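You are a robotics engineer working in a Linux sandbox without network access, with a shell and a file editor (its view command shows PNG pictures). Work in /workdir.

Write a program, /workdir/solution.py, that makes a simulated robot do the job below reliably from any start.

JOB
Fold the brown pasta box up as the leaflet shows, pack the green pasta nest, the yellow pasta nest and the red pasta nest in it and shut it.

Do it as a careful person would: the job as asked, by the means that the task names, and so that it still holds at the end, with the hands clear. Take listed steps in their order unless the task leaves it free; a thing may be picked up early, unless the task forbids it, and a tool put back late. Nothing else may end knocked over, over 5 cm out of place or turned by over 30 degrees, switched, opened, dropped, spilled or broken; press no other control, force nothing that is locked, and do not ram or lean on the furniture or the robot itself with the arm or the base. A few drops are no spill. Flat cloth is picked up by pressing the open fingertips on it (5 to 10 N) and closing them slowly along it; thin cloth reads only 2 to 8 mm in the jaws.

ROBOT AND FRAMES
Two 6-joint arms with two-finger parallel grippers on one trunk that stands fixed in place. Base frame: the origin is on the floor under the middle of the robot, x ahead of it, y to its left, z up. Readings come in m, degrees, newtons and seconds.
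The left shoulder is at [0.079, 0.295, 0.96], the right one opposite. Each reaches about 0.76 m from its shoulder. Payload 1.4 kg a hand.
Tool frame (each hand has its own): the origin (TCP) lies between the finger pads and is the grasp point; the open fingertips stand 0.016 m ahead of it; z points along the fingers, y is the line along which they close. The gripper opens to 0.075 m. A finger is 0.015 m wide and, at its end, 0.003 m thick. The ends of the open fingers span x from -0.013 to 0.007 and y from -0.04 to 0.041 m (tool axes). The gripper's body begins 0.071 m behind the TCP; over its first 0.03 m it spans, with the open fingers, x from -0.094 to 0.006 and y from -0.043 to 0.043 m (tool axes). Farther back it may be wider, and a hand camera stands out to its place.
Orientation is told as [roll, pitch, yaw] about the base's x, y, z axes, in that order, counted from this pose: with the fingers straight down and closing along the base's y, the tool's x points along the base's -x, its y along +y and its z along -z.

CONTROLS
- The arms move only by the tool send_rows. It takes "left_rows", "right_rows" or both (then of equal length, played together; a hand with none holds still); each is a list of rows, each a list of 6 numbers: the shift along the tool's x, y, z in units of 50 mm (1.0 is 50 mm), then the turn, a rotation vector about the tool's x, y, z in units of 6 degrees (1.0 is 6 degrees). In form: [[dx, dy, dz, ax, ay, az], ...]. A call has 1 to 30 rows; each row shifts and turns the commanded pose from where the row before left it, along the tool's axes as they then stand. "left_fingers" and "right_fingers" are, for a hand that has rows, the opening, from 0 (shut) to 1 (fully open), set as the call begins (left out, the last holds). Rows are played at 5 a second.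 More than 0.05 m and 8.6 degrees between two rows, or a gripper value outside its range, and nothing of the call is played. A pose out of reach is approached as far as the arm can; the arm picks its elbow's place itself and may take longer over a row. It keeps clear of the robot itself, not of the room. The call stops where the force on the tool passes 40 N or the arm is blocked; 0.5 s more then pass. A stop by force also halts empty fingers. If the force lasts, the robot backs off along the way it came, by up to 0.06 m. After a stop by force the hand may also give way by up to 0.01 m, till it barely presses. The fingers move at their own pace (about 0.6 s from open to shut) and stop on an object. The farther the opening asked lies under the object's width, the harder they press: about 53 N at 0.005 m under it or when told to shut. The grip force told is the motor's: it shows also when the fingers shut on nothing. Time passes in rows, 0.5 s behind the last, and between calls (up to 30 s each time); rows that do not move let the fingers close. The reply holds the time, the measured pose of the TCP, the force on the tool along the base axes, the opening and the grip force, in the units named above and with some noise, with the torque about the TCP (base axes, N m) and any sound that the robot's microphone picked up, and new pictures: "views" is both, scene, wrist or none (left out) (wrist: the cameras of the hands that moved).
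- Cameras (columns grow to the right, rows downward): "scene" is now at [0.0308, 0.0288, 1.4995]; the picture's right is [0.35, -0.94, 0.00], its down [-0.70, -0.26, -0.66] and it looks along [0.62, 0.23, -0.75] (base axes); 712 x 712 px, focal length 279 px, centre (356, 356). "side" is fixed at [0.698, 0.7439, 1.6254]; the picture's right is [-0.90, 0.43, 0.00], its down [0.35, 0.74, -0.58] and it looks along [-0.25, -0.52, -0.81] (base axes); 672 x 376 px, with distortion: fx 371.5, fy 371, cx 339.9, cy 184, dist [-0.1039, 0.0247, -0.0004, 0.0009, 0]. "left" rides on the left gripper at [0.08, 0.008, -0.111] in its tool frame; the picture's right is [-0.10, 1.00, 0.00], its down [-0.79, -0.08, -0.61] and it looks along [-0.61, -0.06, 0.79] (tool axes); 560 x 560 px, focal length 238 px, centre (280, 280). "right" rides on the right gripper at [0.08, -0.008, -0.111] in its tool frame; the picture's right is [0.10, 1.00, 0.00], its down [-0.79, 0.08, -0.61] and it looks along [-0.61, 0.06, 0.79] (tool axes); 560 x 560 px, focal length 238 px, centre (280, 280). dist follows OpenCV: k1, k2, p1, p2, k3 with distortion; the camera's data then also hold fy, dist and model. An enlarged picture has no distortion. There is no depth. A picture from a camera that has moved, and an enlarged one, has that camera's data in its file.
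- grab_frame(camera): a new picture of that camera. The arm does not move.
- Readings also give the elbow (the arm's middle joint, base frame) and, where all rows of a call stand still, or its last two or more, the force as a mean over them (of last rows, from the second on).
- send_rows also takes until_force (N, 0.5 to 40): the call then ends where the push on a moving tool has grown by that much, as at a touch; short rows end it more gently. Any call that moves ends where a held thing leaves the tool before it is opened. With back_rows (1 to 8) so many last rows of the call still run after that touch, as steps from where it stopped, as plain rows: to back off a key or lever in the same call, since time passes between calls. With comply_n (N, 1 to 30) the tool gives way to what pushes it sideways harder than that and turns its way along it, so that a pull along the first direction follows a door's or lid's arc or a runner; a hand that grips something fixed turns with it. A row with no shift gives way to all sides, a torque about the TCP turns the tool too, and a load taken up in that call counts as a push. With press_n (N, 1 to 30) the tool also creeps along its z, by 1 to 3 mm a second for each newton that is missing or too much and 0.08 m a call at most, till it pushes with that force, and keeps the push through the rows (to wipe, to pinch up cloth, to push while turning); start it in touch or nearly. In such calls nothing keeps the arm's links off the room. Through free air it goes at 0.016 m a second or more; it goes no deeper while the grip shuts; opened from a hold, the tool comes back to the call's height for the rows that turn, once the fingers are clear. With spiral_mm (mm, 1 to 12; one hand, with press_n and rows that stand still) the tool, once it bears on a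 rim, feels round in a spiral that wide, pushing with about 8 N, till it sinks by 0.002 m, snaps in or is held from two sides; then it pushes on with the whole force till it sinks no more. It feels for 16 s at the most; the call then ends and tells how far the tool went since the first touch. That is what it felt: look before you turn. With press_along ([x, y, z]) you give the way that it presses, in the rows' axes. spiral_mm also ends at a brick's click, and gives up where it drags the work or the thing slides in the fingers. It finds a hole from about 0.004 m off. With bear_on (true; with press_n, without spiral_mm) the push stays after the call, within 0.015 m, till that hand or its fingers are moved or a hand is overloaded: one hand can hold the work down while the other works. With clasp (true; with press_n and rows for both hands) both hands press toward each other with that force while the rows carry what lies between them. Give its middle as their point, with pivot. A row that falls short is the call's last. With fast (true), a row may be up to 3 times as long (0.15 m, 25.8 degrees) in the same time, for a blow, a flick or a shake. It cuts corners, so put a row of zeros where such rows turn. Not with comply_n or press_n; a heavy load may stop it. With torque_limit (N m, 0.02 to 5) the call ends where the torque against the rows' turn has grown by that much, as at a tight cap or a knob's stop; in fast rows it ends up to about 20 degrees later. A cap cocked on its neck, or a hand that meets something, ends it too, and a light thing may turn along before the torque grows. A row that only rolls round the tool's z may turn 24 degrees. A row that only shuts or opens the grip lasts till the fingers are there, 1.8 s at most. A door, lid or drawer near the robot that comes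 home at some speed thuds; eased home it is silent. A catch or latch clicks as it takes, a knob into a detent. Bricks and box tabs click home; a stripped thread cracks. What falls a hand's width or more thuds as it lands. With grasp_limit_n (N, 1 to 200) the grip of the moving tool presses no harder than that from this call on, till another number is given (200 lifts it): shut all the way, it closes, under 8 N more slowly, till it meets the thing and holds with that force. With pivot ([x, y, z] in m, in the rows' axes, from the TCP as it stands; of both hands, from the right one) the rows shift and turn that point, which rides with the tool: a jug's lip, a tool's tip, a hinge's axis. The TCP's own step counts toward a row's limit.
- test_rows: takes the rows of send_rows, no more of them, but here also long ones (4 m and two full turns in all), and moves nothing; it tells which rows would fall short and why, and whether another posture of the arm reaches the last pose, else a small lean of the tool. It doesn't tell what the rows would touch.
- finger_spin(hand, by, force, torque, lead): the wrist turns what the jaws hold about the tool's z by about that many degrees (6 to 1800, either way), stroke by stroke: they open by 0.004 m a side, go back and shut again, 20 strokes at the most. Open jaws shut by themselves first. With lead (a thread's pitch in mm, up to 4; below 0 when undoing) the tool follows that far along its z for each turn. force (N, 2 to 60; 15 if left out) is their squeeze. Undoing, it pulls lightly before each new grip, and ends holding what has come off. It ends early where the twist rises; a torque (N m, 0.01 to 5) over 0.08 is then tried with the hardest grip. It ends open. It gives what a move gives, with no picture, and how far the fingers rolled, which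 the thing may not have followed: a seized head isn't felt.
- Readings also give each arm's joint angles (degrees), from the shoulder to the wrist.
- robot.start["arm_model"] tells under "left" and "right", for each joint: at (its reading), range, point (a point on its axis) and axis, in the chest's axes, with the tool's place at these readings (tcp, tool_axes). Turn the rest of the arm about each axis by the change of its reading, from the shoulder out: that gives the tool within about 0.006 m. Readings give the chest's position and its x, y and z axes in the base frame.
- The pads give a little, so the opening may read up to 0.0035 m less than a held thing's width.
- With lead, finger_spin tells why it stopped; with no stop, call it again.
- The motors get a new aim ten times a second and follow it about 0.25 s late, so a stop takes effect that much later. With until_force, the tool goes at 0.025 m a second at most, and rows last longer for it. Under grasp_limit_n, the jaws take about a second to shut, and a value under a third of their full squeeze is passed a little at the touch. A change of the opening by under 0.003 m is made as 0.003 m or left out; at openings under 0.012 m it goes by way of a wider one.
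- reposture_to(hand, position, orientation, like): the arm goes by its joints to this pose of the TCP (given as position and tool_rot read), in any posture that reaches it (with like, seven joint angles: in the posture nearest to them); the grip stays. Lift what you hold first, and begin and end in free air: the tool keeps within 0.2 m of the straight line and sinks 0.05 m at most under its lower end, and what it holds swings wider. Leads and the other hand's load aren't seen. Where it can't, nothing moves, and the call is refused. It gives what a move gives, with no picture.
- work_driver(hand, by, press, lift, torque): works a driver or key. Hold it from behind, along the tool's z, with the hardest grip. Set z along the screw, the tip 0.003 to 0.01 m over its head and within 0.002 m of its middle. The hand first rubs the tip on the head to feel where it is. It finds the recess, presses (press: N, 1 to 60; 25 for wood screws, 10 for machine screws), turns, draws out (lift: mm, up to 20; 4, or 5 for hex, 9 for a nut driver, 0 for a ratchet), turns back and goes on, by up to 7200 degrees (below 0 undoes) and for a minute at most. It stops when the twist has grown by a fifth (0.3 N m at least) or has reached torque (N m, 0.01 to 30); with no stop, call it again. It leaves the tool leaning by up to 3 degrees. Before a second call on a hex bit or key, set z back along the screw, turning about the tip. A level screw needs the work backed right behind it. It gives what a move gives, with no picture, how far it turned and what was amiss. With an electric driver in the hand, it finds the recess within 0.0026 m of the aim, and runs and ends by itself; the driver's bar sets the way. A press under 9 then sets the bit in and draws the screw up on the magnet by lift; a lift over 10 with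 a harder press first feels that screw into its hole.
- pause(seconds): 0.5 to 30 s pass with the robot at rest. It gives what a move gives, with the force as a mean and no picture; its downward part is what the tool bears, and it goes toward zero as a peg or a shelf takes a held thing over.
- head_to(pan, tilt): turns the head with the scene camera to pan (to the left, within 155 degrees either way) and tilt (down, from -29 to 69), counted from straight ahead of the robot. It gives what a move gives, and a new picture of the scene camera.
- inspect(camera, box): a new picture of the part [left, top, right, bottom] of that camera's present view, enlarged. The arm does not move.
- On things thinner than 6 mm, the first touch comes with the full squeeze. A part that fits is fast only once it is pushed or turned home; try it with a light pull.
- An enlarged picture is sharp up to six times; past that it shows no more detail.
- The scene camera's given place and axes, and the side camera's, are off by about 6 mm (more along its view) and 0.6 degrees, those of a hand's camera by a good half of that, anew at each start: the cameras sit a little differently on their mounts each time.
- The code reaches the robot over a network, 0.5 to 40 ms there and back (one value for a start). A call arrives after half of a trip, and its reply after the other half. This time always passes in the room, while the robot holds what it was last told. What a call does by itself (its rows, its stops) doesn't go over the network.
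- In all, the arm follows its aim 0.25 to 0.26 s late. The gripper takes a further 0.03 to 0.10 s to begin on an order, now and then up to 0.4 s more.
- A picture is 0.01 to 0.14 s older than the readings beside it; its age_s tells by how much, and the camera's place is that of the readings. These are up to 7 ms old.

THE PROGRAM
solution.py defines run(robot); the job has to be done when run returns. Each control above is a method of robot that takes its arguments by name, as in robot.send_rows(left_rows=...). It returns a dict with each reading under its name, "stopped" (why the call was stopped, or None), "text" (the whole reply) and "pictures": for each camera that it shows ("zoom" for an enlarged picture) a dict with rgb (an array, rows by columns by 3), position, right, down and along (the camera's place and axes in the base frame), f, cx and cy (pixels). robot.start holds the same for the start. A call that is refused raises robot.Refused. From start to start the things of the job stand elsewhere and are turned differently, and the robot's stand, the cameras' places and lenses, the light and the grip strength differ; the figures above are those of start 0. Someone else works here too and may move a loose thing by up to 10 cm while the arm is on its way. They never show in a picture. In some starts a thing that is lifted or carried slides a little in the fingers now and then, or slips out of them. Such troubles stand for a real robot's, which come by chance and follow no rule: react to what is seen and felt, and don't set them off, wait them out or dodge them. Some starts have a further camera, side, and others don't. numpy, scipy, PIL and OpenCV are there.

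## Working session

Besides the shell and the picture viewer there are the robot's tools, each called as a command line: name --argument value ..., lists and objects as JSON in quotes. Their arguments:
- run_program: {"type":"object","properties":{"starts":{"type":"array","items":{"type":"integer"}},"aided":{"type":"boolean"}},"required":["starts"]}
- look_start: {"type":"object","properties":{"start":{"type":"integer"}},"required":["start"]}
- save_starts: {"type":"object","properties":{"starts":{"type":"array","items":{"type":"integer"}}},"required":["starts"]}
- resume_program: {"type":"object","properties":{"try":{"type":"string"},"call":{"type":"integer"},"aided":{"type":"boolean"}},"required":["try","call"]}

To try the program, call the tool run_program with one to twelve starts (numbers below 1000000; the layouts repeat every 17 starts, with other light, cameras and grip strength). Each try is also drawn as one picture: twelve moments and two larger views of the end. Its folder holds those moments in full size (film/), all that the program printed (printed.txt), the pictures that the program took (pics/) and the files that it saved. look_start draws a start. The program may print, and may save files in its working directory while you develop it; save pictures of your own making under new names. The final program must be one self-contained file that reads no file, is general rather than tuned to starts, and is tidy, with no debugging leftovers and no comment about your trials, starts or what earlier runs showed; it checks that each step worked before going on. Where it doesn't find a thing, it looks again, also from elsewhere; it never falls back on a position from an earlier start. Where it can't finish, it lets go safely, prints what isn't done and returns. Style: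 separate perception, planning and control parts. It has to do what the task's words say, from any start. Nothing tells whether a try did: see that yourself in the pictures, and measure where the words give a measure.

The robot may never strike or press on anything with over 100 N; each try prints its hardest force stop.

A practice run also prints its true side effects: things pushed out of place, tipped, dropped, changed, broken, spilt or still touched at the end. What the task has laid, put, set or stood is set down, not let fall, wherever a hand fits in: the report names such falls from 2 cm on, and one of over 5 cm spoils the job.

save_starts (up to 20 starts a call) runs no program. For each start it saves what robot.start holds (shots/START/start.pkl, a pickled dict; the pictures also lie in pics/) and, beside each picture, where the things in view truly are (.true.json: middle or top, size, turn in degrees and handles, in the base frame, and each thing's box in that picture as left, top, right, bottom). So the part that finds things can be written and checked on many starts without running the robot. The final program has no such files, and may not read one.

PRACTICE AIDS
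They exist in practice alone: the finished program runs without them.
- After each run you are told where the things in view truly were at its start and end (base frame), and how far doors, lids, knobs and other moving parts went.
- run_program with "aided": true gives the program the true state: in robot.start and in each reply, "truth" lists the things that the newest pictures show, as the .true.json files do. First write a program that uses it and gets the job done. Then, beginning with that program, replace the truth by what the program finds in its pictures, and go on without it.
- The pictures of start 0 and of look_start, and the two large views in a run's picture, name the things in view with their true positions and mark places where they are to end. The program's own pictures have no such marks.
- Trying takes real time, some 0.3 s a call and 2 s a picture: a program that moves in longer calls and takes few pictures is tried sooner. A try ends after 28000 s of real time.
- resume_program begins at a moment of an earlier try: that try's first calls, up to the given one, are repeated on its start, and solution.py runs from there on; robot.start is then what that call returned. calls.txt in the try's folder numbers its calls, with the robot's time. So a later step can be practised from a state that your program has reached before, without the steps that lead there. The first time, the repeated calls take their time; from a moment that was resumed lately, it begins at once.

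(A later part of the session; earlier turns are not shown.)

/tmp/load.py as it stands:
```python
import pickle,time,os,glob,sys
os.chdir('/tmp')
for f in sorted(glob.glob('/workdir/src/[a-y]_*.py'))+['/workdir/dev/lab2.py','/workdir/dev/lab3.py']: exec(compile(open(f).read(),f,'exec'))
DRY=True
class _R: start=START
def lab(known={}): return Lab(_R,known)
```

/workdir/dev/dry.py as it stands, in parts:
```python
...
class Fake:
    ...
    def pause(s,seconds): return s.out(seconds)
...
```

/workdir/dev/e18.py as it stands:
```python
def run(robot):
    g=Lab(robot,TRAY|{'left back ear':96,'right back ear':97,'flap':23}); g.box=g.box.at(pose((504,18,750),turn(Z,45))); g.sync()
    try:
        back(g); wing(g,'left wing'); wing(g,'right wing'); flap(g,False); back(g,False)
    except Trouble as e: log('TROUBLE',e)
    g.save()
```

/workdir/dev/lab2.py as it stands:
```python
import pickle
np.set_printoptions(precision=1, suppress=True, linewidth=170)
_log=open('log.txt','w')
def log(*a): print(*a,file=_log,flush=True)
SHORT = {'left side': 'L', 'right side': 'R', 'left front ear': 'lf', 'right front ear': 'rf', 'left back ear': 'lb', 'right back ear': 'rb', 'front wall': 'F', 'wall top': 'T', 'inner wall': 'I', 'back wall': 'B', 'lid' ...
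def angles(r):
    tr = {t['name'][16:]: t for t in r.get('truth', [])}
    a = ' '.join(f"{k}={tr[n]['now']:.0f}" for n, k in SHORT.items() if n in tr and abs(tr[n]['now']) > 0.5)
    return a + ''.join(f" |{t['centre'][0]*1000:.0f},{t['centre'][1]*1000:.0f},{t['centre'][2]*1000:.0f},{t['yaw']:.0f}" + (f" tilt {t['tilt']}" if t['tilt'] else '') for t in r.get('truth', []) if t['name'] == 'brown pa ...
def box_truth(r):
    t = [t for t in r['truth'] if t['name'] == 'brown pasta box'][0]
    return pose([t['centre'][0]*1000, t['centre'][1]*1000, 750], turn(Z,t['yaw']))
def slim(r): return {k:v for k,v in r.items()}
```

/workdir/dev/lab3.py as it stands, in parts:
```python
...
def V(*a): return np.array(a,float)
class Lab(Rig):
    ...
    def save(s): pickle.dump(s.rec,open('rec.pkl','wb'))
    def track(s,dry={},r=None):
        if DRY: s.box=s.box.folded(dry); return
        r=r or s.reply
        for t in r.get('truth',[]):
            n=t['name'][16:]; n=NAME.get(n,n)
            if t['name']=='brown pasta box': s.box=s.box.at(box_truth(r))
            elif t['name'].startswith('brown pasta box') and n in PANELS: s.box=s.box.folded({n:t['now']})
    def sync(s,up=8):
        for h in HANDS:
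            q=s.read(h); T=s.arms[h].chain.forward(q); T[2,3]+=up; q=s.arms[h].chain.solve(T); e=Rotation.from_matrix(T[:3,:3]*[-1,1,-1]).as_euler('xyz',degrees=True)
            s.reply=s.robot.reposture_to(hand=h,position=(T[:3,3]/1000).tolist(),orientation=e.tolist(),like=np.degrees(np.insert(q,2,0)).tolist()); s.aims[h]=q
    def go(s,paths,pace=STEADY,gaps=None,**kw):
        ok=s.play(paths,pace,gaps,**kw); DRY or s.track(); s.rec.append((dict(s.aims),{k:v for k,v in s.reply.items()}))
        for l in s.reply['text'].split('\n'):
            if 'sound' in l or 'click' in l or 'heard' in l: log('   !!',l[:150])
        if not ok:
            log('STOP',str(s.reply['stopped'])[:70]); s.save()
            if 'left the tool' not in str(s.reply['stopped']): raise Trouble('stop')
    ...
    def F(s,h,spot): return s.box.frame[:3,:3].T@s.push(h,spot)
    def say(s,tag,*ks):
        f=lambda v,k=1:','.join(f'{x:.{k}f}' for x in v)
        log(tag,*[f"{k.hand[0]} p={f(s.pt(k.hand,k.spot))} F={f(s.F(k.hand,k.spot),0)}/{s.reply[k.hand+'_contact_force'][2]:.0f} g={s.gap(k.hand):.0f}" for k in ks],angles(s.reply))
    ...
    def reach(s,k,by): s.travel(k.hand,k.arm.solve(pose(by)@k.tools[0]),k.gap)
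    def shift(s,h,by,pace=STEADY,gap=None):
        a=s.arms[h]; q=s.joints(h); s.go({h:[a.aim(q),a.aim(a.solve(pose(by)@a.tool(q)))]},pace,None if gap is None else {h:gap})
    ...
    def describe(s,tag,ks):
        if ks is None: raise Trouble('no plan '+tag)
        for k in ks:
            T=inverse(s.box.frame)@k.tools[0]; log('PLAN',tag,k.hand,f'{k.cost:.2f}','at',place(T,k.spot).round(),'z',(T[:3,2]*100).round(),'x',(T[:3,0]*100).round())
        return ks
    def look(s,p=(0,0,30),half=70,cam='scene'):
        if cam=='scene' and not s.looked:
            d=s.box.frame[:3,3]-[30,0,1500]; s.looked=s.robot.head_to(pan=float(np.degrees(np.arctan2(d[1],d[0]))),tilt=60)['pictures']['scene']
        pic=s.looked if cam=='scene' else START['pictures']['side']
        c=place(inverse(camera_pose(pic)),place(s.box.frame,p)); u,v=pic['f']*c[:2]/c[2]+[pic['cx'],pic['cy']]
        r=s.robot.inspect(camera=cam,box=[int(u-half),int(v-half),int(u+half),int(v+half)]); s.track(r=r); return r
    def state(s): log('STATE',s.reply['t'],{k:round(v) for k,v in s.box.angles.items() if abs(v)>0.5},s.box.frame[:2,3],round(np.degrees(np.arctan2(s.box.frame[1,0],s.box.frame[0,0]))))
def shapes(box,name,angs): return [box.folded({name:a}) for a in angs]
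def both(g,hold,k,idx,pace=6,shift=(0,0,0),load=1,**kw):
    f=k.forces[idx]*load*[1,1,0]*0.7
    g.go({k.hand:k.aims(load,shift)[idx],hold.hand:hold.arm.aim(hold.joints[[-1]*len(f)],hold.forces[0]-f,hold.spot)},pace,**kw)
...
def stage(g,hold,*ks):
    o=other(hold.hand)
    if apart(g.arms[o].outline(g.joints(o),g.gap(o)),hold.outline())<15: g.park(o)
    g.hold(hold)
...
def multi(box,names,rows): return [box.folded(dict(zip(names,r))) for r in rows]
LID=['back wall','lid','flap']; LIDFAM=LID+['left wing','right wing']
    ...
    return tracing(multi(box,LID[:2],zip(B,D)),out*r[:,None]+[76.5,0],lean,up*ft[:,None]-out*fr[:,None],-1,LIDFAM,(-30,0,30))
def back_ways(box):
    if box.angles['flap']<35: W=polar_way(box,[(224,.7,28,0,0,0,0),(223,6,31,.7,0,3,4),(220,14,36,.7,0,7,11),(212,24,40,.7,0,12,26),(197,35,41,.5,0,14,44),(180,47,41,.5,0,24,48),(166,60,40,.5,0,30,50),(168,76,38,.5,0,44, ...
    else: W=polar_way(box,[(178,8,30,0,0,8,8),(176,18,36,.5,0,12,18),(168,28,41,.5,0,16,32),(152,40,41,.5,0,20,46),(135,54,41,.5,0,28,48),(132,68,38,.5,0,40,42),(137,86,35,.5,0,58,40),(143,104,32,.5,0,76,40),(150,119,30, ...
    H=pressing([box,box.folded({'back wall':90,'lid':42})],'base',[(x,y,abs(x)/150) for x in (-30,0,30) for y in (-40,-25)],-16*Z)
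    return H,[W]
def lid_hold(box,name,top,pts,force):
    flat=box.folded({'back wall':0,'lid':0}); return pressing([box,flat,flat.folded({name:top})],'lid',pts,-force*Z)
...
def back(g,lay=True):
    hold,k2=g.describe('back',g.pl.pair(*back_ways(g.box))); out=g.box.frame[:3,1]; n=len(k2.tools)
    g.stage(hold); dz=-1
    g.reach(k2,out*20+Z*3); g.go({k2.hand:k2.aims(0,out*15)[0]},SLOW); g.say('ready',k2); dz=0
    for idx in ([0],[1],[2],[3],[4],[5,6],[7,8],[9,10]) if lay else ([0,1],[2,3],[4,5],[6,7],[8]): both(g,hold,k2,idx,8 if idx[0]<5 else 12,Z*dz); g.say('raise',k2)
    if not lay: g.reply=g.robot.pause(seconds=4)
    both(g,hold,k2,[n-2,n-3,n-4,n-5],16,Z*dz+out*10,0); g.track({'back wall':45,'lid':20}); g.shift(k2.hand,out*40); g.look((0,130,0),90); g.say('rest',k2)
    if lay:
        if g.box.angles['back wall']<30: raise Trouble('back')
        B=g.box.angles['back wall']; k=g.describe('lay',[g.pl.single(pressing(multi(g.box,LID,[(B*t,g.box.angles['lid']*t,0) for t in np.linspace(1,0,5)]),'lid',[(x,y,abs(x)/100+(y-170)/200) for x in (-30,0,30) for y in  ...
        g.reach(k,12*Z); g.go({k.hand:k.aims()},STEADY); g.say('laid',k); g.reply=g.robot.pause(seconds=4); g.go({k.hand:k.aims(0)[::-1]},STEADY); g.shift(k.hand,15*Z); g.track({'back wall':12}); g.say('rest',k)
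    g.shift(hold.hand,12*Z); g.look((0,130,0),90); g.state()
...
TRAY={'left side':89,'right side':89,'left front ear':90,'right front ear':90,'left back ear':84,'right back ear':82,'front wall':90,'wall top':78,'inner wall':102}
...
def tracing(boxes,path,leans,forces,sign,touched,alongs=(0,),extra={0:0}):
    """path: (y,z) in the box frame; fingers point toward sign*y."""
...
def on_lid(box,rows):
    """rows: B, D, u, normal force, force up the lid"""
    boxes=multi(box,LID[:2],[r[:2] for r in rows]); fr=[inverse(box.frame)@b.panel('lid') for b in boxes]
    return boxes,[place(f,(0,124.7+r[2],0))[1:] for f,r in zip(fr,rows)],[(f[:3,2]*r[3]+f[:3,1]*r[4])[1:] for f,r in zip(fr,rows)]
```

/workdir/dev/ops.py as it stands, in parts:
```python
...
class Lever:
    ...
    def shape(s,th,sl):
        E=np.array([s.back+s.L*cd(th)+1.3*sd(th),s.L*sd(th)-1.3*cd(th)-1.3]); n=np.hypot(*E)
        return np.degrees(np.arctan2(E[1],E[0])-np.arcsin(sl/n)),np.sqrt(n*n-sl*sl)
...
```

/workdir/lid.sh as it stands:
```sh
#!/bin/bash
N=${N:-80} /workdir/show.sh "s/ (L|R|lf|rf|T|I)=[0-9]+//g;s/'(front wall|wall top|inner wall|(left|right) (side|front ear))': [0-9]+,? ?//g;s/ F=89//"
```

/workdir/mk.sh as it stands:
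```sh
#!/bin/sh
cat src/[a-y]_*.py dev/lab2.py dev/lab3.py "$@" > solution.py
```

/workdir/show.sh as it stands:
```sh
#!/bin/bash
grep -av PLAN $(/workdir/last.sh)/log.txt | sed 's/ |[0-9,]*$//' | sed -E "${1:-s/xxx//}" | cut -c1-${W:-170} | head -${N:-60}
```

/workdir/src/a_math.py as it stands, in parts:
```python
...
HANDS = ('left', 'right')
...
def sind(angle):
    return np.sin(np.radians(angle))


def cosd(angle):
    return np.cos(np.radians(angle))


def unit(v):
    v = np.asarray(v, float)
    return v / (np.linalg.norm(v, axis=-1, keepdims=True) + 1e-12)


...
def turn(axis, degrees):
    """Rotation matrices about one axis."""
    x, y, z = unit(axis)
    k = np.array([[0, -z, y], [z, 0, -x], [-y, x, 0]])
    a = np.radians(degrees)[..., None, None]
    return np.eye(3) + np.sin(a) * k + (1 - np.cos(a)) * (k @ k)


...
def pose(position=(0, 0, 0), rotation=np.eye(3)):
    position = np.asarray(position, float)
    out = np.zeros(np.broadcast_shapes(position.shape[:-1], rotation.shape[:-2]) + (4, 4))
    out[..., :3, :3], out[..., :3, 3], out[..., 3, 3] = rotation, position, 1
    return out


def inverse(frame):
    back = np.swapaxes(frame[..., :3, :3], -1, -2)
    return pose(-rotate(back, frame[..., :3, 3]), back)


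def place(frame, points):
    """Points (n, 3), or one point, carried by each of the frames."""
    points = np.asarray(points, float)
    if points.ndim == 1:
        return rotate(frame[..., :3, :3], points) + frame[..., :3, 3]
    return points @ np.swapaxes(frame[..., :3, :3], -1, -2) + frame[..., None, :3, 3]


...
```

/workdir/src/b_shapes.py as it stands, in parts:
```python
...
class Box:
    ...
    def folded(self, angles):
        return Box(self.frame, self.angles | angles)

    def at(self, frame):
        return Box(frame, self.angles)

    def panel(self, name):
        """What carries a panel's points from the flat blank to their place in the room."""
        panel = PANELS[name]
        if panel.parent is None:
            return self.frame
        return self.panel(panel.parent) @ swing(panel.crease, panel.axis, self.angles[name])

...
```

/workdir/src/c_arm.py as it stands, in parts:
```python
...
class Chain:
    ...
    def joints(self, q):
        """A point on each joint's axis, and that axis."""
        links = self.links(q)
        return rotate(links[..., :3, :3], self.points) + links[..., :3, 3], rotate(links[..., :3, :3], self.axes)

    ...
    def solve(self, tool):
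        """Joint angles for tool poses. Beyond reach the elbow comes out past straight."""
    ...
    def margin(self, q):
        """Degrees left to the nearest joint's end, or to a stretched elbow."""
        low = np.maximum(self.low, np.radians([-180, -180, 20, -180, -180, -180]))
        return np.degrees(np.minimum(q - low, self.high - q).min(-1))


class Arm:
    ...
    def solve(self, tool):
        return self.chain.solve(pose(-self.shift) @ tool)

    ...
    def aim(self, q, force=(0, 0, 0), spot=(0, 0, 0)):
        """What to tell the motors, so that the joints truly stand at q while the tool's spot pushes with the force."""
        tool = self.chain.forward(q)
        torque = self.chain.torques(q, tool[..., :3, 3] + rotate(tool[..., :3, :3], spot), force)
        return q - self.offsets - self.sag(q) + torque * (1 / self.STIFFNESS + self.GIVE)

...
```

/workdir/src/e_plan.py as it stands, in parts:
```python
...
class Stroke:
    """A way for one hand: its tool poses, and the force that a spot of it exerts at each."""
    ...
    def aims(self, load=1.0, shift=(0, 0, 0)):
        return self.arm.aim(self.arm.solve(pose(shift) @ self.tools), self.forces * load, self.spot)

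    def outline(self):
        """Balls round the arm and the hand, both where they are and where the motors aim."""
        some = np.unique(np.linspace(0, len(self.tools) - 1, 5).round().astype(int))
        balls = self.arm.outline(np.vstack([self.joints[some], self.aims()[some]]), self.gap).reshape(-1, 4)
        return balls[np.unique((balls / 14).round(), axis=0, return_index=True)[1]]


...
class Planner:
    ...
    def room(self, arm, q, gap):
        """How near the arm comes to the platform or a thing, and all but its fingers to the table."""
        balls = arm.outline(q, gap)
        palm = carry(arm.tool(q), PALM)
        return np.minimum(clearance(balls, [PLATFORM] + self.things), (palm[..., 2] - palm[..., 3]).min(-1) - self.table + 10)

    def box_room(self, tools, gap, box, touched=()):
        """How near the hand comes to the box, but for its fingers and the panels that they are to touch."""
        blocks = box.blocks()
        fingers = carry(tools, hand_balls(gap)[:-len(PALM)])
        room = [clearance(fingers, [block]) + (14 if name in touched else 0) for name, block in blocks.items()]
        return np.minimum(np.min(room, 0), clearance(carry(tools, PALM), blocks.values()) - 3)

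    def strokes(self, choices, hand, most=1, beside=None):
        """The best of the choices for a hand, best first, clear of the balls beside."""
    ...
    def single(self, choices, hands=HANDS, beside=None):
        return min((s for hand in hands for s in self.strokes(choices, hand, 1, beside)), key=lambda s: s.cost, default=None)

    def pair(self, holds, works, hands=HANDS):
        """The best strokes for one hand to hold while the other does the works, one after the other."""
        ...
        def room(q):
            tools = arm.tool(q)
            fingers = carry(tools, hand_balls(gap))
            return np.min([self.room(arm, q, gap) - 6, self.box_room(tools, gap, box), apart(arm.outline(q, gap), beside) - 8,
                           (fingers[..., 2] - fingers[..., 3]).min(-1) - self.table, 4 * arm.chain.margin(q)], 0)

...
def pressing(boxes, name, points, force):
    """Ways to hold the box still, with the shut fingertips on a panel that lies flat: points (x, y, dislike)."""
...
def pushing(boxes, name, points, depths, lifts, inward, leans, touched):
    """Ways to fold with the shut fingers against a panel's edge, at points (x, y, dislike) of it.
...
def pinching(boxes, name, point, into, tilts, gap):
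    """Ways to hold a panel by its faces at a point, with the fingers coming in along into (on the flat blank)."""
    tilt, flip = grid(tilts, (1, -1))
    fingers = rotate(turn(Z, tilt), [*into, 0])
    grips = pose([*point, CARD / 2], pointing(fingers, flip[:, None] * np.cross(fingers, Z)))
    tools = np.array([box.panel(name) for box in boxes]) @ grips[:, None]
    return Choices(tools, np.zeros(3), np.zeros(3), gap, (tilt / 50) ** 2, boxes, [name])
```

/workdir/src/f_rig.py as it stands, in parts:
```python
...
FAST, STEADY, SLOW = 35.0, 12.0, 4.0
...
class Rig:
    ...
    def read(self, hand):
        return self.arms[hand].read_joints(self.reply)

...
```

```bash
cd /workdir && cat /tmp/t4.py | head -30; cat > /tmp/t5.py <<'EOF'
exec(open('/tmp/t4.py').read().split('\nif 0')[0]) if False else None
exec(open('/tmp/load.py').read())
g=lab(TRAY|{'flap':23}); g.box=g.box.at(pose((504,18,750),turn(Z,45)))
H,W=back_ways(g.box)
for h in HANDS: print(h,[(round(k.cost,2),place(inverse(g.box.frame),k.points[0]).round()) for k in g.pl.strokes(W[0],h,2)],[(round(k.cost,2),place(inverse(g.box.frame),k.points[0]).round()) for k in g.pl.strokes(H,h,2)])
H=pressing([g.box,g.box.folded({'back wall':90,'lid':42})],'base',[(x,y,0) for x in (-60,-30,0,30) for y in (-40,-25,-10,10)],-16*Z)
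for h in HANDS: print(h,[(round(k.cost,2),place(inverse(g.box.frame),k.points[0]).round()) for k in g.pl.strokes(H,h,4)])
EOF
python3 /tmp/t5.py
```

```text
exec(open('/tmp/load.py').read())
g=lab(TRAY|{'left back ear':96,'right back ear':97})
def why(C,hand):
    a=g.arms[hand]; q=a.solve(C.tools); m=a.chain.margin(q); ok=m.min(1)>4
    print(hand,'margin ok',ok.sum(),'of',len(ok),'best per step',m.max(0).round())
    if not ok.any(): return
    i=np.flatnonzero(ok); room=g.pl.room(a,q[i],C.gap); br=np.array([g.pl.box_room(C.tools[i,s],C.gap,C.boxes[s],C.touched) for s in range(q.shape[1])]).T
    j=np.argmax(np.minimum(room.min(1)-12,br.min(1)-1.5)); print(' room',room[j].round(),'\n box',br[j].round(),'\n margin',m[i[j]].round())
    j=np.argmax(room.min(1)); print(' best room',room[j].round())
for xy in ((504,18),(540,-20)):
    b=g.box.at(pose((*xy,750),turn(Z,45))); H,[W]=back_ways(b); why(W,'left'); print(g.pl.single(H,['right']) is not None)
left [(np.float64(0.16), array([  0., 300.,   7.])), (np.float64(0.3), array([  0., 300.,   4.]))] []
right [] []
left []
right []
```

```bash
cd /workdir && cat > /tmp/t5.py <<'EOF'
exec(open('/tmp/load.py').read())
g=lab(TRAY|{'flap':23})
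def show(tag,H,b):
    print(tag,[(h,[(round(float(k.cost),2),place(inverse(b.frame),k.points[0]).round().tolist()) for k in g.pl.strokes(H,h,1)]) for h in HANDS])
for xy in ((504,18),(470,50),(440,0)):
  b=g.box.at(pose((*xy,750),turn(Z,45)))
  for D in (15,28,42):
    bs=[b,b.folded({'back wall':88,'lid':D})]
    show(f'{xy} D{D} press',pressing(bs,'base',[(x,y,0) for x in (-60,-30,0,30) for y in (-40,-25,-10,10)],-16*Z),b)
    for x in (-55,):
        C=pinching(bs,'front wall',(x,-76.5-38),(0,1),range(-45,46,9),32); C.tools[...,:3,3]+=3.3*b.frame[:3,1]; C.touched+=['inner wall','wall top','left front ear']
        show(f'   pinch',C,b)
EOF
python3 /tmp/t5.py
```

```text
(504, 18) D15 press [('left', [(0.1, [30.0, -25.0, 3.0])]), ('right', [(0.01, [-60.0, -40.0, 3.0])])]
   pinch [('left', []), ('right', [(0.26, [-55.0, -73.0, 39.0])])]
(504, 18) D28 press [('left', [(1.47, [-30.0, -40.0, 3.0])]), ('right', [(0.1, [-60.0, -25.0, 3.0])])]
   pinch [('left', []), ('right', [(0.26, [-55.0, -73.0, 39.0])])]
(504, 18) D42 press [('left', []), ('right', [])]
   pinch [('left', []), ('right', [(1.12, [-55.0, -73.0, 39.0])])]
(470, 50) D15 press [('left', [(0.01, [-60.0, -25.0, 3.0])]), ('right', [(0.01, [-60.0, -40.0, 3.0])])]
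   pinch [('left', []), ('right', [(0.03, [-55.0, -73.0, 39.0])])]
(470, 50) D28 press [('left', [(0.36, [30.0, -40.0, 3.0])]), ('right', [(0.03, [-60.0, -40.0, 3.0])])]
   pinch [('left', []), ('right', [(0.03, [-55.0, -73.0, 39.0])])]
(470, 50) D42 press [('left', []), ('right', [])]
   pinch [('left', []), ('right', [(0.81, [-55.0, -73.0, 39.0])])]
(440, 0) D15 press [('left', [(0.01, [-60.0, -40.0, 3.0])]), ('right', [(0.01, [-30.0, -25.0, 3.0])])]
   pinch [('left', []), ('right', [(0.0, [-55.0, -73.0, 39.0])])]
(440, 0) D28 press [('left', [(0.36, [30.0, -40.0, 3.0])]), ('right', [(0.01, [-60.0, -40.0, 3.0])])]
   pinch [('left', []), ('right', [(0.0, [-55.0, -73.0, 39.0])])]
(440, 0) D42 press [('left', []), ('right', [])]
   pinch [('left', []), ('right', [(0.81, [-55.0, -73.0, 39.0])])]
```

```bash
cd /workdir && python3 - <<'EOF'
s=open('dev/lab3.py').read()
old=s[s.index("def back_ways("):s.index("def lid_hold(")]
new='''def edge_way(box,rows,depth=9):
    """rows: B, D, P, lean"""
    boxes=multi(box,LID,[r[:3] for r in rows]); path=[]; F=[]
    for b,(B,D,P,lean) in zip(boxes,rows):
        f=inverse(box.frame)@b.panel('flap'); e=place(f,(0,308.5,0)); fing=V(0,-sind(lean),-cosd(lean))
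        p=e+depth*(fing if fing@f[:3,2]<0 else -f[:3,1]); path.append(p[1:]); r=unit(p[1:]-[76.5,0]); F.append(0.6*V(-r[1],r[0]))
    return tracing(boxes,path,[r[3] for r in rows],F,-1,LIDFAM,(-30,0,30))
def back_ways(box):
    P=box.angles['flap']
    if P<35: W=edge_way(box,[(0,0,P,30),(5,3,P+2,33),(11,8,P+4,37),(19,15,P+6,40),(28,24,P+8,41),(38,32,P+8,41),(50,32,P+8,40),(62,30,P+8,38),(75,28,P+8,35),(88,26,P+8,32)])
    else: W=edge_way(box,[(b,d,P+5,l) for b,d,l in ((10,8,30),(19,10,36),(29,12,41),(39,14,41),(49,16,41),(59,18,40),(69,20,38),(79,22,35),(88,24,32))])
    H=pressing([box,box.folded({'back wall':88,'lid':27})],'base',[(x,y,abs(x)/150) for x in (-60,-30,0,30,60) for y in (-40,-25)],-16*Z)
    return H,[W]
'''
s=s.replace(old,new)
s=s.replace("([0],[1],[2],[3],[4],[5,6],[7,8],[9,10]) if lay else ([0,1],[2,3],[4,5],[6,7],[8])","([0],[1,2],[3],[4],[5],[6,7],[8,9]) if lay else ([0,1],[2,3],[4,5],[6,7],[8])")
open('dev/lab3.py','w').write(s)
EOF
./mk.sh dev/e18.py && python3 dev/dry.py rest; cat /tmp/log.txt | grep -a "TROUB\|PLAN back" | cut -c1-140
```

```text
last: STATE 171.10000000000005 {'front wall': 90, 'wall top': 92, 'inner wall': 87, 'back wall': 45, 'lid'
dry t 171.10000000000005
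PLAN back right 0.30 at [  0. -40.   3.] z [ 34.  34. -87.] x [  6. -94. -34.]
PLAN back left 0.16 at [  0. 301.   8.] z [-21. -49. -85.] x [-92. -20.  34.]
PLAN back right 0.52 at [  0. -25.   3.] z [ 47.  13. -87.] x [-78.  52. -34.]
PLAN back left 0.00 at [  0. 265.  85.] z [  0. -50. -87.] x [-100.   -0.    0.]
```

resume_program --try "runs/043_start9" --call 321 --aided true

```text
start 9: the program ran to its end; ended at 816 s after 94 calls; force stops 0; side effects: none; picture: runs/045_start9/film.png
truly, at the start (base frame, m): brown pasta box middle [0.392, 0.069, 0.751], turned 45.0 degrees; green pasta nest middle [0.655, -0.325, 0.771], turned 47.0 degrees; brown pasta box inside top [0.391, 0.07, 0.753], turned 45.0 degrees; yellow pasta nest middle [0.589, -0.264, 0.771], turned 97.0 degrees; red pasta nest middle [0.523, -0.202, 0.771], turned 147.0 degrees; brown pasta box left back ear middle [0.24, 0.058, 0.751], turned to 0.0 degrees (shut 90.0, open 0.0); brown pasta box left side middle [0.31, -0.013, 0.751], turned to 0.0 degrees (shut 90.0, open 0.0); brown pasta box back wall middle [0.321, 0.14, 0.751], turned to -0.0 degrees (shut 90.0, open 0.0); brown pasta box left lid wing middle [0.177, 0.135, 0.751], turned to 0.0 degrees (shut 90.0, open 0.0); brown pasta box lid middle [0.253, 0.208, 0.751], turned to 0.0 degrees (shut 90.0, open 0.0); brown pasta box left front ear middle [0.383, -0.085, 0.751], turned to -0.0 degrees (shut 90.0, open 0.0); brown pasta box front wall middle [0.464, -0.002, 0.751], turned to -0.0 degrees (shut 90.0, open 0.0); pasta board middle [0.589, -0.264, 0.754], turned 47.0 degrees; brown pasta box right back ear middle [0.403, 0.221, 0.751], turned to 0.0 degrees (shut 90.0, open 0.0); brown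 pasta box wall top middle [0.483, -0.022, 0.751], turned to -0.0 degrees (shut 90.0, open 0.0); brown pasta box lid flap middle [0.189, 0.272, 0.751], turned to 0.0 degrees (shut 90.0, open 0.0)
truly, at the end (base frame, m): brown pasta box middle [0.504, 0.019, 0.751], turned 45.0 degrees; green pasta nest middle [0.655, -0.325, 0.771], turned 47.0 degrees; brown pasta box inside top [0.503, 0.02, 0.753], turned 45.0 degrees; yellow pasta nest middle [0.589, -0.264, 0.771], turned 97.0 degrees; red pasta nest middle [0.523, -0.202, 0.771], turned 147.0 degrees; brown pasta box inner wall middle [0.554, -0.03, 0.776], turned to 87.4 degrees (shut 90.0, open 0.0); brown pasta box front wall middle [0.559, -0.035, 0.776], turned to 89.4 degrees (shut 90.0, open 0.0); brown pasta box wall top middle [0.556, -0.033, 0.799], turned to 91.7 degrees (shut 90.0, open 0.0); brown pasta box left front ear middle [0.512, -0.077, 0.776], turned to 89.6 degrees (shut 90.0, open 0.0); brown pasta box left side middle [0.439, -0.046, 0.776], turned to 89.4 degrees (shut 90.0, open 0.0); brown pasta box right side middle [0.569, 0.084, 0.776], turned to 89.4 degrees (shut 90.0, open 0.0); brown pasta box left back ear middle [0.409, 0.023, 0.776], turned to 95.9 degrees (shut 90.0, open 0.0); brown pasta box right back ear middle [0.501, 0.115, 0.776], turned to 96.7 degrees (shut 90.0, open 0.0); brown pasta box back wall middle [0.433, 0.09, 0.753], turned to 4.5 degrees (shut 90.0, open 0.0); brown pasta box lid flap middle [0.309, 0.214, 0.791], turned to 52.4 degrees (shut 90.0, open 0.0); brown pasta box right lid wing middle [0.427, 0.219, 0.783], turned to 89.9 degrees (shut 90.0, open 0.0)
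truly, parts that move: brown pasta box left back ear turns from 90 (shut) to 0 (open) degrees: 0 at the start, 0 to 96 on the way, 95.9 at the end; brown pasta box left side turns from 90 (shut) to 0 (open) degrees: 0 at the start, 0 to 89.4 on the way, 89.4 at the end; brown pasta box back wall turns from 90 (shut) to 0 (open) degrees: -0 at the start, -0 to 90.7 on the way, 4.5 at the end; brown pasta box left lid wing turns from 90 (shut) to 0 (open) degrees: 0 at the start, 0 to 163.3 on the way, 94.6 at the end; brown pasta box lid turns from 90 (shut) to 0 (open) degrees: 0 at the start, 0 to 23 on the way, 3 at the end; brown pasta box left front ear turns from 90 (shut) to 0 (open) degrees: -0 at the start, -0 to 89.6 on the way, 89.6 at the end; brown pasta box front wall turns from 90 (shut) to 0 (open) degrees: -0 at the start, -0 to 89.4 on the way, 89.4 at the end; brown pasta box right back ear turns from 90 (shut) to 0 (open) degrees: 0 at the start, 0 to 96.8 on the way, 96.7 at the end
```

```bash
cd /workdir && ./lid.sh | sed -E 's/ (lb|rb)=9[5-7]//g;s/ g=0//;s/ F=90//' | grep -v "^\(edge\|load\|wait\|down\)" | cut -c1-110
```

```text
hold r p=-5.6,-38.9,-2.4 F=0,-0,-14/19 P=23
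ready l p=-1.0,317.2,7.0 F=1,1,2/2 P=23
raise l p=-1.9,304.1,7.2 F=-1,-2,-1/4 P=22
raise l p=-1.2,286.1,74.7 F=0,-0,2/-3 B=10 D=9 P=28
raise l p=0.4,258.2,121.0 F=1,-1,2/-4 B=19 D=14 P=31
raise l p=-0.6,212.7,166.9 F=0,0,1/-4 B=36 D=14 P=30
raise l p=-1.2,159.2,198.0 F=0,-2,-1/-1 B=53 D=14 P=30
raise l p=-1.8,80.2,216.0 F=-1,-0,-1/-1 B=77 D=12 P=27
raise l p=-0.4,-2.3,199.8 F=-0,-1,-2/-2 B=91 D=23 P=27
rest l p=1.2,207.8,195.5 F=-0,1,1/1 B=36 D=6 P=24
laid l p=-2.0,170.7,1.6 F=0,0,-3/3 D=1 P=23
rest l p=1.4,150.1,75.7 F=-0,-0,2/-1 B=3 D=3
STATE 674.1 {'back wall': 3, 'lid': 3, 'flap': 23, 'right back ear': 97, 'left back ear': 96} [504.  19.] 45
hold l p=49.6,234.0,0.6 F=-1,1,-22/24 B=3 D=1 P=23 |504,19,758,45 tilt 4
lift r p=-127.5,202.4,18.8 F=20,3,-7/1 B=3 D=1 P=23 lw=34 |504,19,758,45 tilt 4
off slip=3 r p=-132.7,207.7,13.0 F=-0,0,-0/-1 B=3 D=1 P=23 lw=14 |504,19,758,45 tilt 4
ready r p=-132.0,207.9,-2.3 F=2,4,-5/4 B=3 D=1 P=23 lw=14 |504,19,758,45 tilt 4
break r p=-127.4,206.6,-3.8 F=14,4,-5/5 B=3 D=1 P=23 lw=13 |504,19,758,45 tilt 4
break r p=-98.7,205.8,27.5 F=12,5,-5/-4 B=3 D=1 P=23 lw=75 |504,19,758,45 tilt 4
break r p=-85.4,204.8,33.9 F=7,3,-4/2 B=3 D=1 P=23 lw=93 |504,19,758,45 tilt 4
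set r p=-59.8,209.1,7.5 F=3,-0,-5/4 B=3 D=1 P=23 lw=163 |504,19,758,45 tilt 4
rest r p=-111.3,208.8,12.9 F=0,-1,2/-2 B=3 D=1 P=23 lw=95 |504,19,758,45 tilt 4
STATE 719.7 {'back wall': 4, 'lid': 3, 'flap': 23, 'right back ear': 97, 'left back ear': 96, 'left wing': 95}
hold r p=-23.7,224.4,-3.5 F=-2,2,-22/27 B=4 D=2 P=23 lw=95 |504,20,761,45 tilt 6
lift l p=125.1,208.4,15.2 F=-21,0,1/0 B=4 D=2 P=23 lw=95 rw=25 |504,20,761,45 tilt 6
off slip=0 l p=131.9,207.8,19.3 F=1,1,-3/0 B=4 D=2 P=23 lw=95 rw=7 |504,20,761,45 tilt 6
ready l p=132.7,209.5,2.6 F=-0,0,-4/1 B=4 D=2 P=23 lw=95 rw=7 |504,20,761,45 tilt 6
break l p=127.4,212.2,-1.0 F=-11,-1,-1/3 B=4 D=2 P=23 lw=95 rw=6 |504,20,761,45 tilt 6
break l p=120.6,212.1,19.7 F=-14,-1,1/-0 B=4 D=2 P=23 lw=95 rw=39 |504,19,761,45 tilt 6
break l p=102.5,212.8,33.0 F=-10,-1,-3/5 B=4 D=2 P=23 lw=95 rw=71 |504,19,761,45 tilt 6
set l p=64.9,211.4,11.3 F=-5,-0,-6/5 B=4 D=2 P=23 lw=95 rw=154 |504,19,761,45 tilt 6
rest l p=112.1,210.5,22.1 F=-1,0,-3/0 B=4 D=2 P=23 lw=95 rw=90 |504,19,761,45 tilt 6
STATE 766.0 {'back wall': 4, 'lid': 3, 'flap': 23, 'right back ear': 97, 'right wing': 90, 'left back ear': 96
hold r p=-1.7,156.8,-0.4 F=-1,0,-19/22 B=4 D=2 P=23 lw=95 rw=90 |504,19,762,45 tilt 6
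ready l p=0.9,313.8,4.5 F=-5,-10,-21/2 B=4 D=2 P=23 lw=95 rw=90 |504,19,762,45 tilt 6
break l p=0.4,304.5,4.7 F=-2,-8,-10/-3 B=4 D=2 P=23 lw=95 rw=90 |504,19,762,45 tilt 6
break l p=0.5,284.5,28.3 F=0,-4,1/-5 B=4 D=2 P=67 lw=95 rw=90 |504,19,762,45 tilt 6
break l p=0.5,261.8,29.5 F=-3,-9,-12/1 B=4 D=2 P=107 lw=95 rw=90 |504,19,762,45 tilt 6
rest l p=0.2,306.5,22.3 F=-0,-1,-1/2 B=4 D=2 P=52 lw=95 rw=90 |504,19,762,45 tilt 6
STATE 788.3 {'back wall': 4, 'lid': 3, 'flap': 52, 'right back ear': 97, 'right wing': 90, 'left back ear': 96
hold r p=-3.5,-27.0,-2.5 F=-1,0,-15/17 B=4 D=3 P=52 rw=90
ready l p=-0.7,286.1,84.7 F=-1,-3,-3/0 B=4 D=3 P=52 rw=90
raise l p=0.9,249.8,117.2 F=0,2,3/-3 B=4 D=3 P=52 rw=90
raise l p=-1.1,187.7,178.1 F=1,2,1/-2 B=4 D=3 P=52 rw=90
raise l p=0.2,110.5,207.7 F=0,-1,-1/-1 B=4 D=3 lw=95 rw=90
raise l p=-2.0,27.7,203.2 F=0,2,1/-1 B=4 D=3 lw=95 rw=90
raise l p=0.0,-7.2,191.9 F=-0,-1,-2/-1 B=4 D=3 lw=95 rw=90
rest l p=0.1,199.4,195.0 F=0,4,5/0 B=4 D=3 P=52 rw=90
STATE 815.7 {'back wall': 4, 'lid': 3, 'flap': 52, 'right back ear': 97, 'right wing': 90, 'left back ear': 96
```

```bash
cd /workdir
awk '$2>765 && $2<790' runs/045_start9/calls.txt | tr '\n' ';'; python3 - <<'EOF'
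s=open('dev/lab3.py').read()
s=s.replace("""f=inverse(box.frame)@b.panel('flap'); e=place(f,(0,308.5,0));""","""f=inverse(box.frame)@b.panel('flap' if P<70 else 'lid'); e=place(f,(0,308.5 if P<70 else 268,0));""")
s=s.replace("((10,8,30),(19,10,36),(29,12,41),(39,14,41),(49,16,41),(59,18,40),(69,20,38),(79,22,35),(88,24,32))","((1,1,30),(12,4,36),(24,6,41),(36,8,41),(48,10,41),(59,12,40),(70,14,38),(80,17,35),(90,22,32))")
s+='''
def flap_set(g,top=172):
    box=g.box.folded({'back wall':0,'lid':0}); name='flap'; pts=[(x,308.5,abs(x)/150) for x in (-35,0,35)]; up={n:g.box.angles[n] for n in LID[:2]}
    A=np.linspace(40,top,8); S=pushing(shapes(box,name,A),name,pts,[12]*8,np.interp(A,[50,90,140,160,175],[0,2.5,3,5,12]),[0]*8,{0:0.1,8:0,16:0},[name,'lid'])
    H=lid_hold(g.box,name,150,[(x,y,abs(x)/150) for x in (-35,0,35) for y in (135,150)],14)
    hold,k=g.describe('set',g.pl.pair(H,[S])); g.stage(hold); g.box=box; out=box.frame[:3,1]
    g.reach(k,out*12)
    for idx in ([0,1,2,3],[4,5],[6,7]): both(g,hold,k,idx,10,-2*Z); g.say('set',k)
    g.reply=g.robot.pause(seconds=6); g.say('wait',k)
    both(g,hold,k,[6,5,4,3,2],14,-2*Z,0); g.say('rest',k); g.track({name:100}); g.shift(k.hand,60*Z,FAST); g.go({hold.hand:hold.aims(0,12*Z)[::-1]}); g.track(up); g.look((0,130,0),90); g.state()
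def shut(g,u=120):
    rows=[(46,5,u,0,0),(58,7,u,.3,0),(70,10,u,.6,0),(82,14,u,1,0),(90,22,u,1.3,0),(90,36,u,1.6,-.5),(90,50,u,1.8,-.5),(90,62,u,1.8,0),(90,72,u,1.8,0),(90,80,u,1.8,0),(90,90,u,2,0)]
    boxes,path,F=on_lid(g.box,rows); W=tracing(boxes,path,[30,30,30,28,25,20,15,12,10,10,10],F,-1,LIDFAM,(-30,0,30))
    H=pressing([g.box,g.box.folded({'back wall':90,'lid':24})],'base',[(x,y,abs(x)/150) for x in (-60,-30,0,30,60) for y in (-40,-25)],-12*Z)
    hold,k=g.describe('shut',g.pl.pair(H,[W])); g.stage(hold); g.reach(k,g.box.frame[:3,1]*15)
    for idx in ([0,1],[2,3],[4]): both(g,hold,k,idx,12); g.say('shut',k)
    g.shift(hold.hand,60*Z-25*g.box.frame[:3,1]); g.shift(hold.hand,20*Z-90*g.box.frame[:3,1],FAST)
    for i in range(5,len(rows)): g.go({k.hand:k.aims()[i]},10); g.say('shut',k)
    return hold,k
'''
open('dev/lab3.py','w').write(s)
EOF
cat > dev/e21.py <<'EOF'
KN=TRAY|{'left back ear':96,'right back ear':97,'flap':52,'left wing':95,'right wing':90,'back wall':4,'lid':3}
def run(robot):
    g=Lab(robot,KN); g.box=g.box.at(pose((504,19,750),turn(Z,45))); g.sync(); g.look((0,130,0),90)
    try:
        flap_set(g); back(g,False); hold,k=shut(g)
        for f in (8,16,24): g.go({k.hand:k.arm.aim(k.joints[-1],-f*Z,k.spot)},SLOW,rest=3); g.say('press',k)
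        g.reply=robot.pause(seconds=5); g.shift(k.hand,60*Z); g.look((0,0,30),70); g.say('off',k); g.reply=robot.pause(seconds=10); g.say('off',k)
    except Trouble as e: log('TROUBLE',e)
    g.save()
EOF
./mk.sh dev/e21.py && python3 dev/dry.py rest; cat /tmp/log.txt | grep -a "TROUB\|PLAN" | cut -c1-140
```

```text
387 766.0 s send_rows;388 766.0 s inspect;389 769.8 s send_rows;390 773.8 s send_rows;391 775.9 s send_rows;392 778.9 s send_rows;393 779.6 s send_rows;394 780.9 s send_rows;395 782.8 s send_rows;396 784.3 s send_rows;397 785.9 s send_rows;398 786.8 s send_rows;399 788.3 s send_rows;400 788.3 s inspect;last: TROUBLE no plan shut
dry t 51.7
PLAN set right 0.10 at [ -0. 135.   7.] z [ 28.   8. -96.] x [-84.  51. -21.]
PLAN set left 0.02 at [ -0. 298.  15.] z [ -0. -14. -99.] x [-100.   -0.    0.]
PLAN back right 0.48 at [  0. -25.   3.] z [ 47.  13. -87.] x [-78.  52. -34.]
PLAN back left 0.08 at [  0. 263.   4.] z [-21. -49. -85.] x [-98.  10.  18.]
TROUBLE no plan shut
```

```bash
cd /workdir && python3 - <<'EOF'
s=open('dev/lab3.py').read()
old=s[s.index("    rows=[(46,5,u,0,0)"):s.index("    H=pressing([g.box,g.box.folded({'back wall':90,'lid':24})]")]
new="""    rows=[(b,d,g.box.angles['flap'],l) for b,d,l in ((42,4,36),(56,7,36),(70,10,34),(82,14,32),(90,22,28),(90,36,22),(90,50,16),(90,62,12),(90,72,10),(90,80,10),(90,90,10))]
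    W=edge_way(g.box,rows,18); W.forces=W.forces*2
"""
s=s.replace(old,new)
open('dev/lab3.py','w').write(s)
EOF
./mk.sh dev/e21.py && python3 dev/dry.py rest; cat /tmp/log.txt | grep -a "TROUB\|PLAN" | cut -c1-140 | tail -3
```

```text
last: TROUBLE no plan shut
dry t 51.7
PLAN back right 0.48 at [  0. -25.   3.] z [ 47.  13. -87.] x [-78.  52. -34.]
PLAN back left 0.08 at [  0. 263.   4.] z [-21. -49. -85.] x [-98.  10.  18.]
TROUBLE no plan shut
```

```bash
cd /workdir && cat > /tmp/why.py <<'EOF'
def why(g,C,hand):
    a=g.arms[hand]; q=a.solve(C.tools); m=a.chain.margin(q); ok=(m.min(1)>4)&np.isfinite(C.dislike)
    print(hand,'margin ok',ok.sum(),'of',len(ok),'best per step',m.max(0).round())
    if not ok.any(): return
    i=np.flatnonzero(ok); room=g.pl.room(a,q[i],C.gap); br=np.array([g.pl.box_room(C.tools[i,s],C.gap,C.boxes[s],C.touched) for s in range(q.shape[1])]).T
    j=np.argmax(np.minimum(room.min(1)-12,br.min(1)-1.5)); print(' room',room[j].round(),'\n box',br[j].round(),'\n margin',m[i[j]].round())
EOF
cat > /tmp/t5.py <<'EOF'
exec(open('/tmp/load.py').read()); exec(open('/tmp/why.py').read())
g=lab(TRAY|{'flap':100,'left wing':95,'right wing':90,'back wall':45,'lid':6}); g.box=g.box.at(pose((504,19,750),turn(Z,45)))
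rows=[(b,d,100,l) for b,d,l in ((42,4,36),(56,7,36),(70,10,34),(82,14,32),(90,22,28),(90,36,22),(90,50,16),(90,62,12),(90,72,10),(90,80,10),(90,90,10))]
why(g,edge_way(g.box,rows,18),'left')
H=pressing([g.box,g.box.folded({'back wall':90,'lid':24})],'base',[(x,y,abs(x)/150) for x in (-60,-30,0,30,60) for y in (-40,-25)],-12*Z)
why(g,H,'right')
EOF
python3 /tmp/t5.py
```

```text
left margin ok 12 of 84 best per step [53. 57. 57. 54. 48. 43. 37. 23. 19. 19. 19.]
 room [83. 96. 96. 94. 89. 81. 68. 55. 43. 40. 39.] 
 box [13. 14. 15. 15. 15. 15. 15. 14. 14. 14. 13.] 
 margin [25. 27. 24. 22. 21. 21. 20. 20. 13. 13. 16.]
right margin ok 686 of 1960 best per step [74. 74.]
 room [37. 37.] 
 box [5. 5.] 
 margin [28. 28.]
```

```bash
cd /workdir && python3 - <<'EOF'
s=open('dev/lab3.py').read()
s=s.replace("hold,k=g.describe('shut',g.pl.pair(H,[W])); g.stage(hold)","k=g.pl.single(W,['left']); hold=g.pl.single(H,['right'],Stroke(k.arm,k.tools[:5],k.spot,k.forces[:5],0).outline()); g.describe('shut',[hold,k]); g.stage(hold)")
open('dev/lab3.py','w').write(s)
EOF
./mk.sh dev/e21.py && python3 dev/dry.py rest; cat /tmp/log.txt | grep -a "TROUB\|PLAN" | cut -c1-140 | tail -2
```

```text
last: off l p=-15.0,-2.5,61.8 F=-0,0,0/0 g=0 |392,69,751,45
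dry t 93.89999999999999
PLAN shut right 0.48 at [  0. -25.   3.] z [ 47.  13. -87.] x [-78.  52. -34.]
PLAN shut left 0.33 at [ -0. 202. 121.] z [ 41. -54. -74.] x [-86. -50. -11.]
```

resume_program --try "runs/045_start9" --call 399 --aided true

```text
start 9: the program ran to its end; ended at 881 s after 51 calls; force stops 0; side effects: pasta box lid is still touched; picture: runs/046_start9/film.png
truly, at the start (base frame, m): brown pasta box middle [0.392, 0.069, 0.751], turned 45.0 degrees; green pasta nest middle [0.655, -0.325, 0.771], turned 47.0 degrees; brown pasta box inside top [0.391, 0.07, 0.753], turned 45.0 degrees; yellow pasta nest middle [0.589, -0.264, 0.771], turned 97.0 degrees; red pasta nest middle [0.523, -0.202, 0.771], turned 147.0 degrees; brown pasta box left back ear middle [0.24, 0.058, 0.751], turned to 0.0 degrees (shut 90.0, open 0.0); brown pasta box left side middle [0.31, -0.013, 0.751], turned to 0.0 degrees (shut 90.0, open 0.0); brown pasta box back wall middle [0.321, 0.14, 0.751], turned to -0.0 degrees (shut 90.0, open 0.0); brown pasta box left lid wing middle [0.177, 0.135, 0.751], turned to 0.0 degrees (shut 90.0, open 0.0); brown pasta box lid middle [0.253, 0.208, 0.751], turned to 0.0 degrees (shut 90.0, open 0.0); brown pasta box left front ear middle [0.383, -0.085, 0.751], turned to -0.0 degrees (shut 90.0, open 0.0); brown pasta box front wall middle [0.464, -0.002, 0.751], turned to -0.0 degrees (shut 90.0, open 0.0); pasta board middle [0.589, -0.264, 0.754], turned 47.0 degrees; brown pasta box right back ear middle [0.403, 0.221, 0.751], turned to 0.0 degrees (shut 90.0, open 0.0); brown pasta box wall top middle [0.483, -0.022, 0.751], turned to -0.0 degrees (shut 90.0, open 0.0); brown pasta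 box lid flap middle [0.189, 0.272, 0.751], turned to 0.0 degrees (shut 90.0, open 0.0)
truly, at the end (base frame, m): brown pasta box middle [0.641, -0.118, 0.752], turned 32.0 degrees; green pasta nest middle [0.658, -0.339, 0.771], turned 55.0 degrees; brown pasta box inside top [0.64, -0.117, 0.753], turned 32.0 degrees; yellow pasta nest middle [0.585, -0.287, 0.771], turned 104.0 degrees; red pasta nest middle [0.512, -0.235, 0.771], turned 154.0 degrees; brown pasta box left back ear middle [0.549, -0.092, 0.776], turned to 95.7 degrees (shut 90.0, open 0.0); brown pasta box lid middle [0.578, -0.015, 0.862], turned to 9.2 degrees (shut 90.0, open 0.0); brown pasta box left lid wing middle [0.513, -0.074, 0.871], turned to 94.4 degrees (shut 90.0, open 0.0); brown pasta box back wall middle [0.595, -0.044, 0.773], turned to 62.7 degrees (shut 90.0, open 0.0); brown pasta box left side middle [0.563, -0.167, 0.776], turned to 89.4 degrees (shut 90.0, open 0.0); brown pasta box lid flap middle [0.576, -0.013, 0.932], turned to 101.9 degrees (shut 90.0, open 0.0); brown pasta box right back ear middle [0.659, -0.024, 0.776], turned to 96.5 degrees (shut 90.0, open 0.0); brown pasta box wall top middle [0.68, -0.181, 0.799], turned to 91.7 degrees (shut 90.0, open 0.0); brown pasta box inner wall middle [0.678, -0.177, 0.776], turned to 87.4 degrees (shut 90.0, open 0.0); brown pasta box right lid wing middle [0.66, 0.016, 0.871], turned to 89.7 degrees (shut 90.0, open 0.0); brown pasta box front wall middle [0.682, -0.184, 0.776], turned to 89.4 degrees (shut 90.0, open 0.0)
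truly, parts that move: brown pasta box left back ear turns from 90 (shut) to 0 (open) degrees: 0 at the start, 0 to 96 on the way, 95.7 at the end; brown pasta box left side turns from 90 (shut) to 0 (open) degrees: 0 at the start, 0 to 89.4 on the way, 89.4 at the end; brown pasta box back wall turns from 90 (shut) to 0 (open) degrees: -0 at the start, -0 to 90.7 on the way, 62.7 at the end; brown pasta box left lid wing turns from 90 (shut) to 0 (open) degrees: 0 at the start, 0 to 163.3 on the way, 94.4 at the end; brown pasta box lid turns from 90 (shut) to 0 (open) degrees: 0 at the start, 0 to 23 on the way, 9.2 at the end; brown pasta box left front ear turns from 90 (shut) to 0 (open) degrees: -0 at the start, -0 to -0 on the way, -0 at the end; brown pasta box front wall turns from 90 (shut) to 0 (open) degrees: -0 at the start, -0 to 89.4 on the way, 89.4 at the end; brown pasta box right back ear turns from 90 (shut) to 0 (open) degrees: 0 at the start, 0 to 96.8 on the way, 96.5 at the end
```

```bash
cd /workdir && ./lid.sh | sed -E 's/ (lb|rb)=9[5-7]//g;s/ g=0//;s/ F=90//' | grep -v "^\(edge\|load\|down\|STATE\)" | cut -c1-110
```

```text
hold r p=-3.2,135.0,-0.9 F=-1,0,-11/15 B=4 D=1 P=52 lw=95 rw=90 |504,19,760,45 tilt 6
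set l p=-0.8,268.0,28.1 F=-0,-4,-3/0 B=4 D=1 P=93 lw=95 rw=90 |504,19,758,45 tilt 5
set l p=-1.9,258.1,20.4 F=-1,-5,-6/1 B=5 D=1 P=120 lw=95 rw=90 |504,19,760,45 tilt 6
set l p=-1.4,248.1,3.8 F=-1,-3,-14/16 B=5 D=1 P=172 lw=95 rw=90 |504,19,760,45 tilt 6
wait l p=-1.4,248.1,3.8 F=-1,-3,-14/15 B=5 D=1 P=172 lw=95 rw=90 |504,19,760,45 tilt 6
rest l p=2.6,275.0,27.7 F=-1,-2,-3/0 B=5 D=1 P=102 lw=95 rw=90 |504,19,760,45 tilt 6
hold r p=-2.9,-26.7,-2.4 F=-1,0,-14/17 B=5 D=3 P=102 rw=90
ready l p=1.2,279.7,4.3 F=-2,-4,-5/3 D=3 P=102 lw=95 rw=90
raise l p=1.0,255.0,41.5 F=2,2,4/-3 D=5 P=102 lw=95 rw=90
raise l p=1.3,212.7,121.8 F=-1,-3,-3/-4 D=9 P=102 lw=95 rw=90
raise l p=1.5,146.7,170.4 F=-2,-3,-3/-0 B=59 D=13 P=102 lw=95 rw=90
raise l p=-0.2,71.9,184.0 F=-1,-2,-3/-1 B=80 D=16 P=102 lw=95 rw=90
raise l p=1.7,28.7,176.3 F=-1,-3,-3/-1 B=91 D=20 P=102 lw=95 rw=90
rest l p=2.6,231.1,150.1 F=-1,-1,0/-1 B=43 D=7 P=102 rw=90
hold r p=-3.7,-27.2,-2.7 F=0,0,-10/11 B=43 D=7 P=102 rw=90
shut l p=1.5,159.3,156.5 F=1,-3,-3/-1 B=57 D=8 P=102 lw=95 rw=90
shut l p=1.5,70.6,174.2 F=0,1,1/-1 B=84 D=12 P=102 lw=95 rw=90
shut l p=1.6,31.8,167.7 F=0,-2,-2/-1 B=91 D=20 P=102 lw=95 rw=90
shut l p=-17.7,59.1,154.2 F=0,-1,-2/-1 B=74 D=9 P=102 lw=94 rw=90 |551,-16,776,35 tilt 19
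shut l p=-34.6,49.1,133.3 F=0,-1,-2/-1 B=83 D=10 P=102 lw=94 rw=90 |570,-25,776,23 tilt 19
shut l p=-58.0,49.3,110.9 F=0,-1,-2/0 B=91 D=12 P=102 lw=94 rw=90 |594,-41,771,8 tilt 15
shut l p=-56.4,65.2,91.3 F=1,-1,-2/-1 B=89 D=13 P=102 lw=94 rw=90 |596,-72,760,2 tilt 7
shut l p=-57.5,68.6,75.9 F=1,-1,-3/2 B=91 D=17 P=102 lw=94 rw=90 |597,-76,752,2 tilt 1
shut l p=-54.4,75.2,56.8 F=1,-2,-5/4 B=91 D=18 P=104 lw=94 rw=90 |600,-81,751,3
press l p=-62.7,86.4,36.6 F=-0,-1,-2/2 B=91 D=16 P=102 lw=94 rw=90 |601,-83,751,7
press l p=-71.8,99.5,21.8 F=-1,0,-2/1 B=89 D=13 P=102 lw=94 rw=90 |603,-85,751,10
press l p=-69.3,97.6,18.7 F=-3,2,-7/8 B=90 D=15 P=102 lw=94 rw=90 |603,-85,751,10
off l p=-68.1,115.0,73.4 F=-2,1,4/-1 B=65 D=10 lw=94 rw=90 |611,-91,773,15 tilt 17
off l p=-68.1,114.6,73.9 F=-1,1,4/-0 B=63 D=9 P=102 lw=94 rw=90 |641,-118,752,32
```

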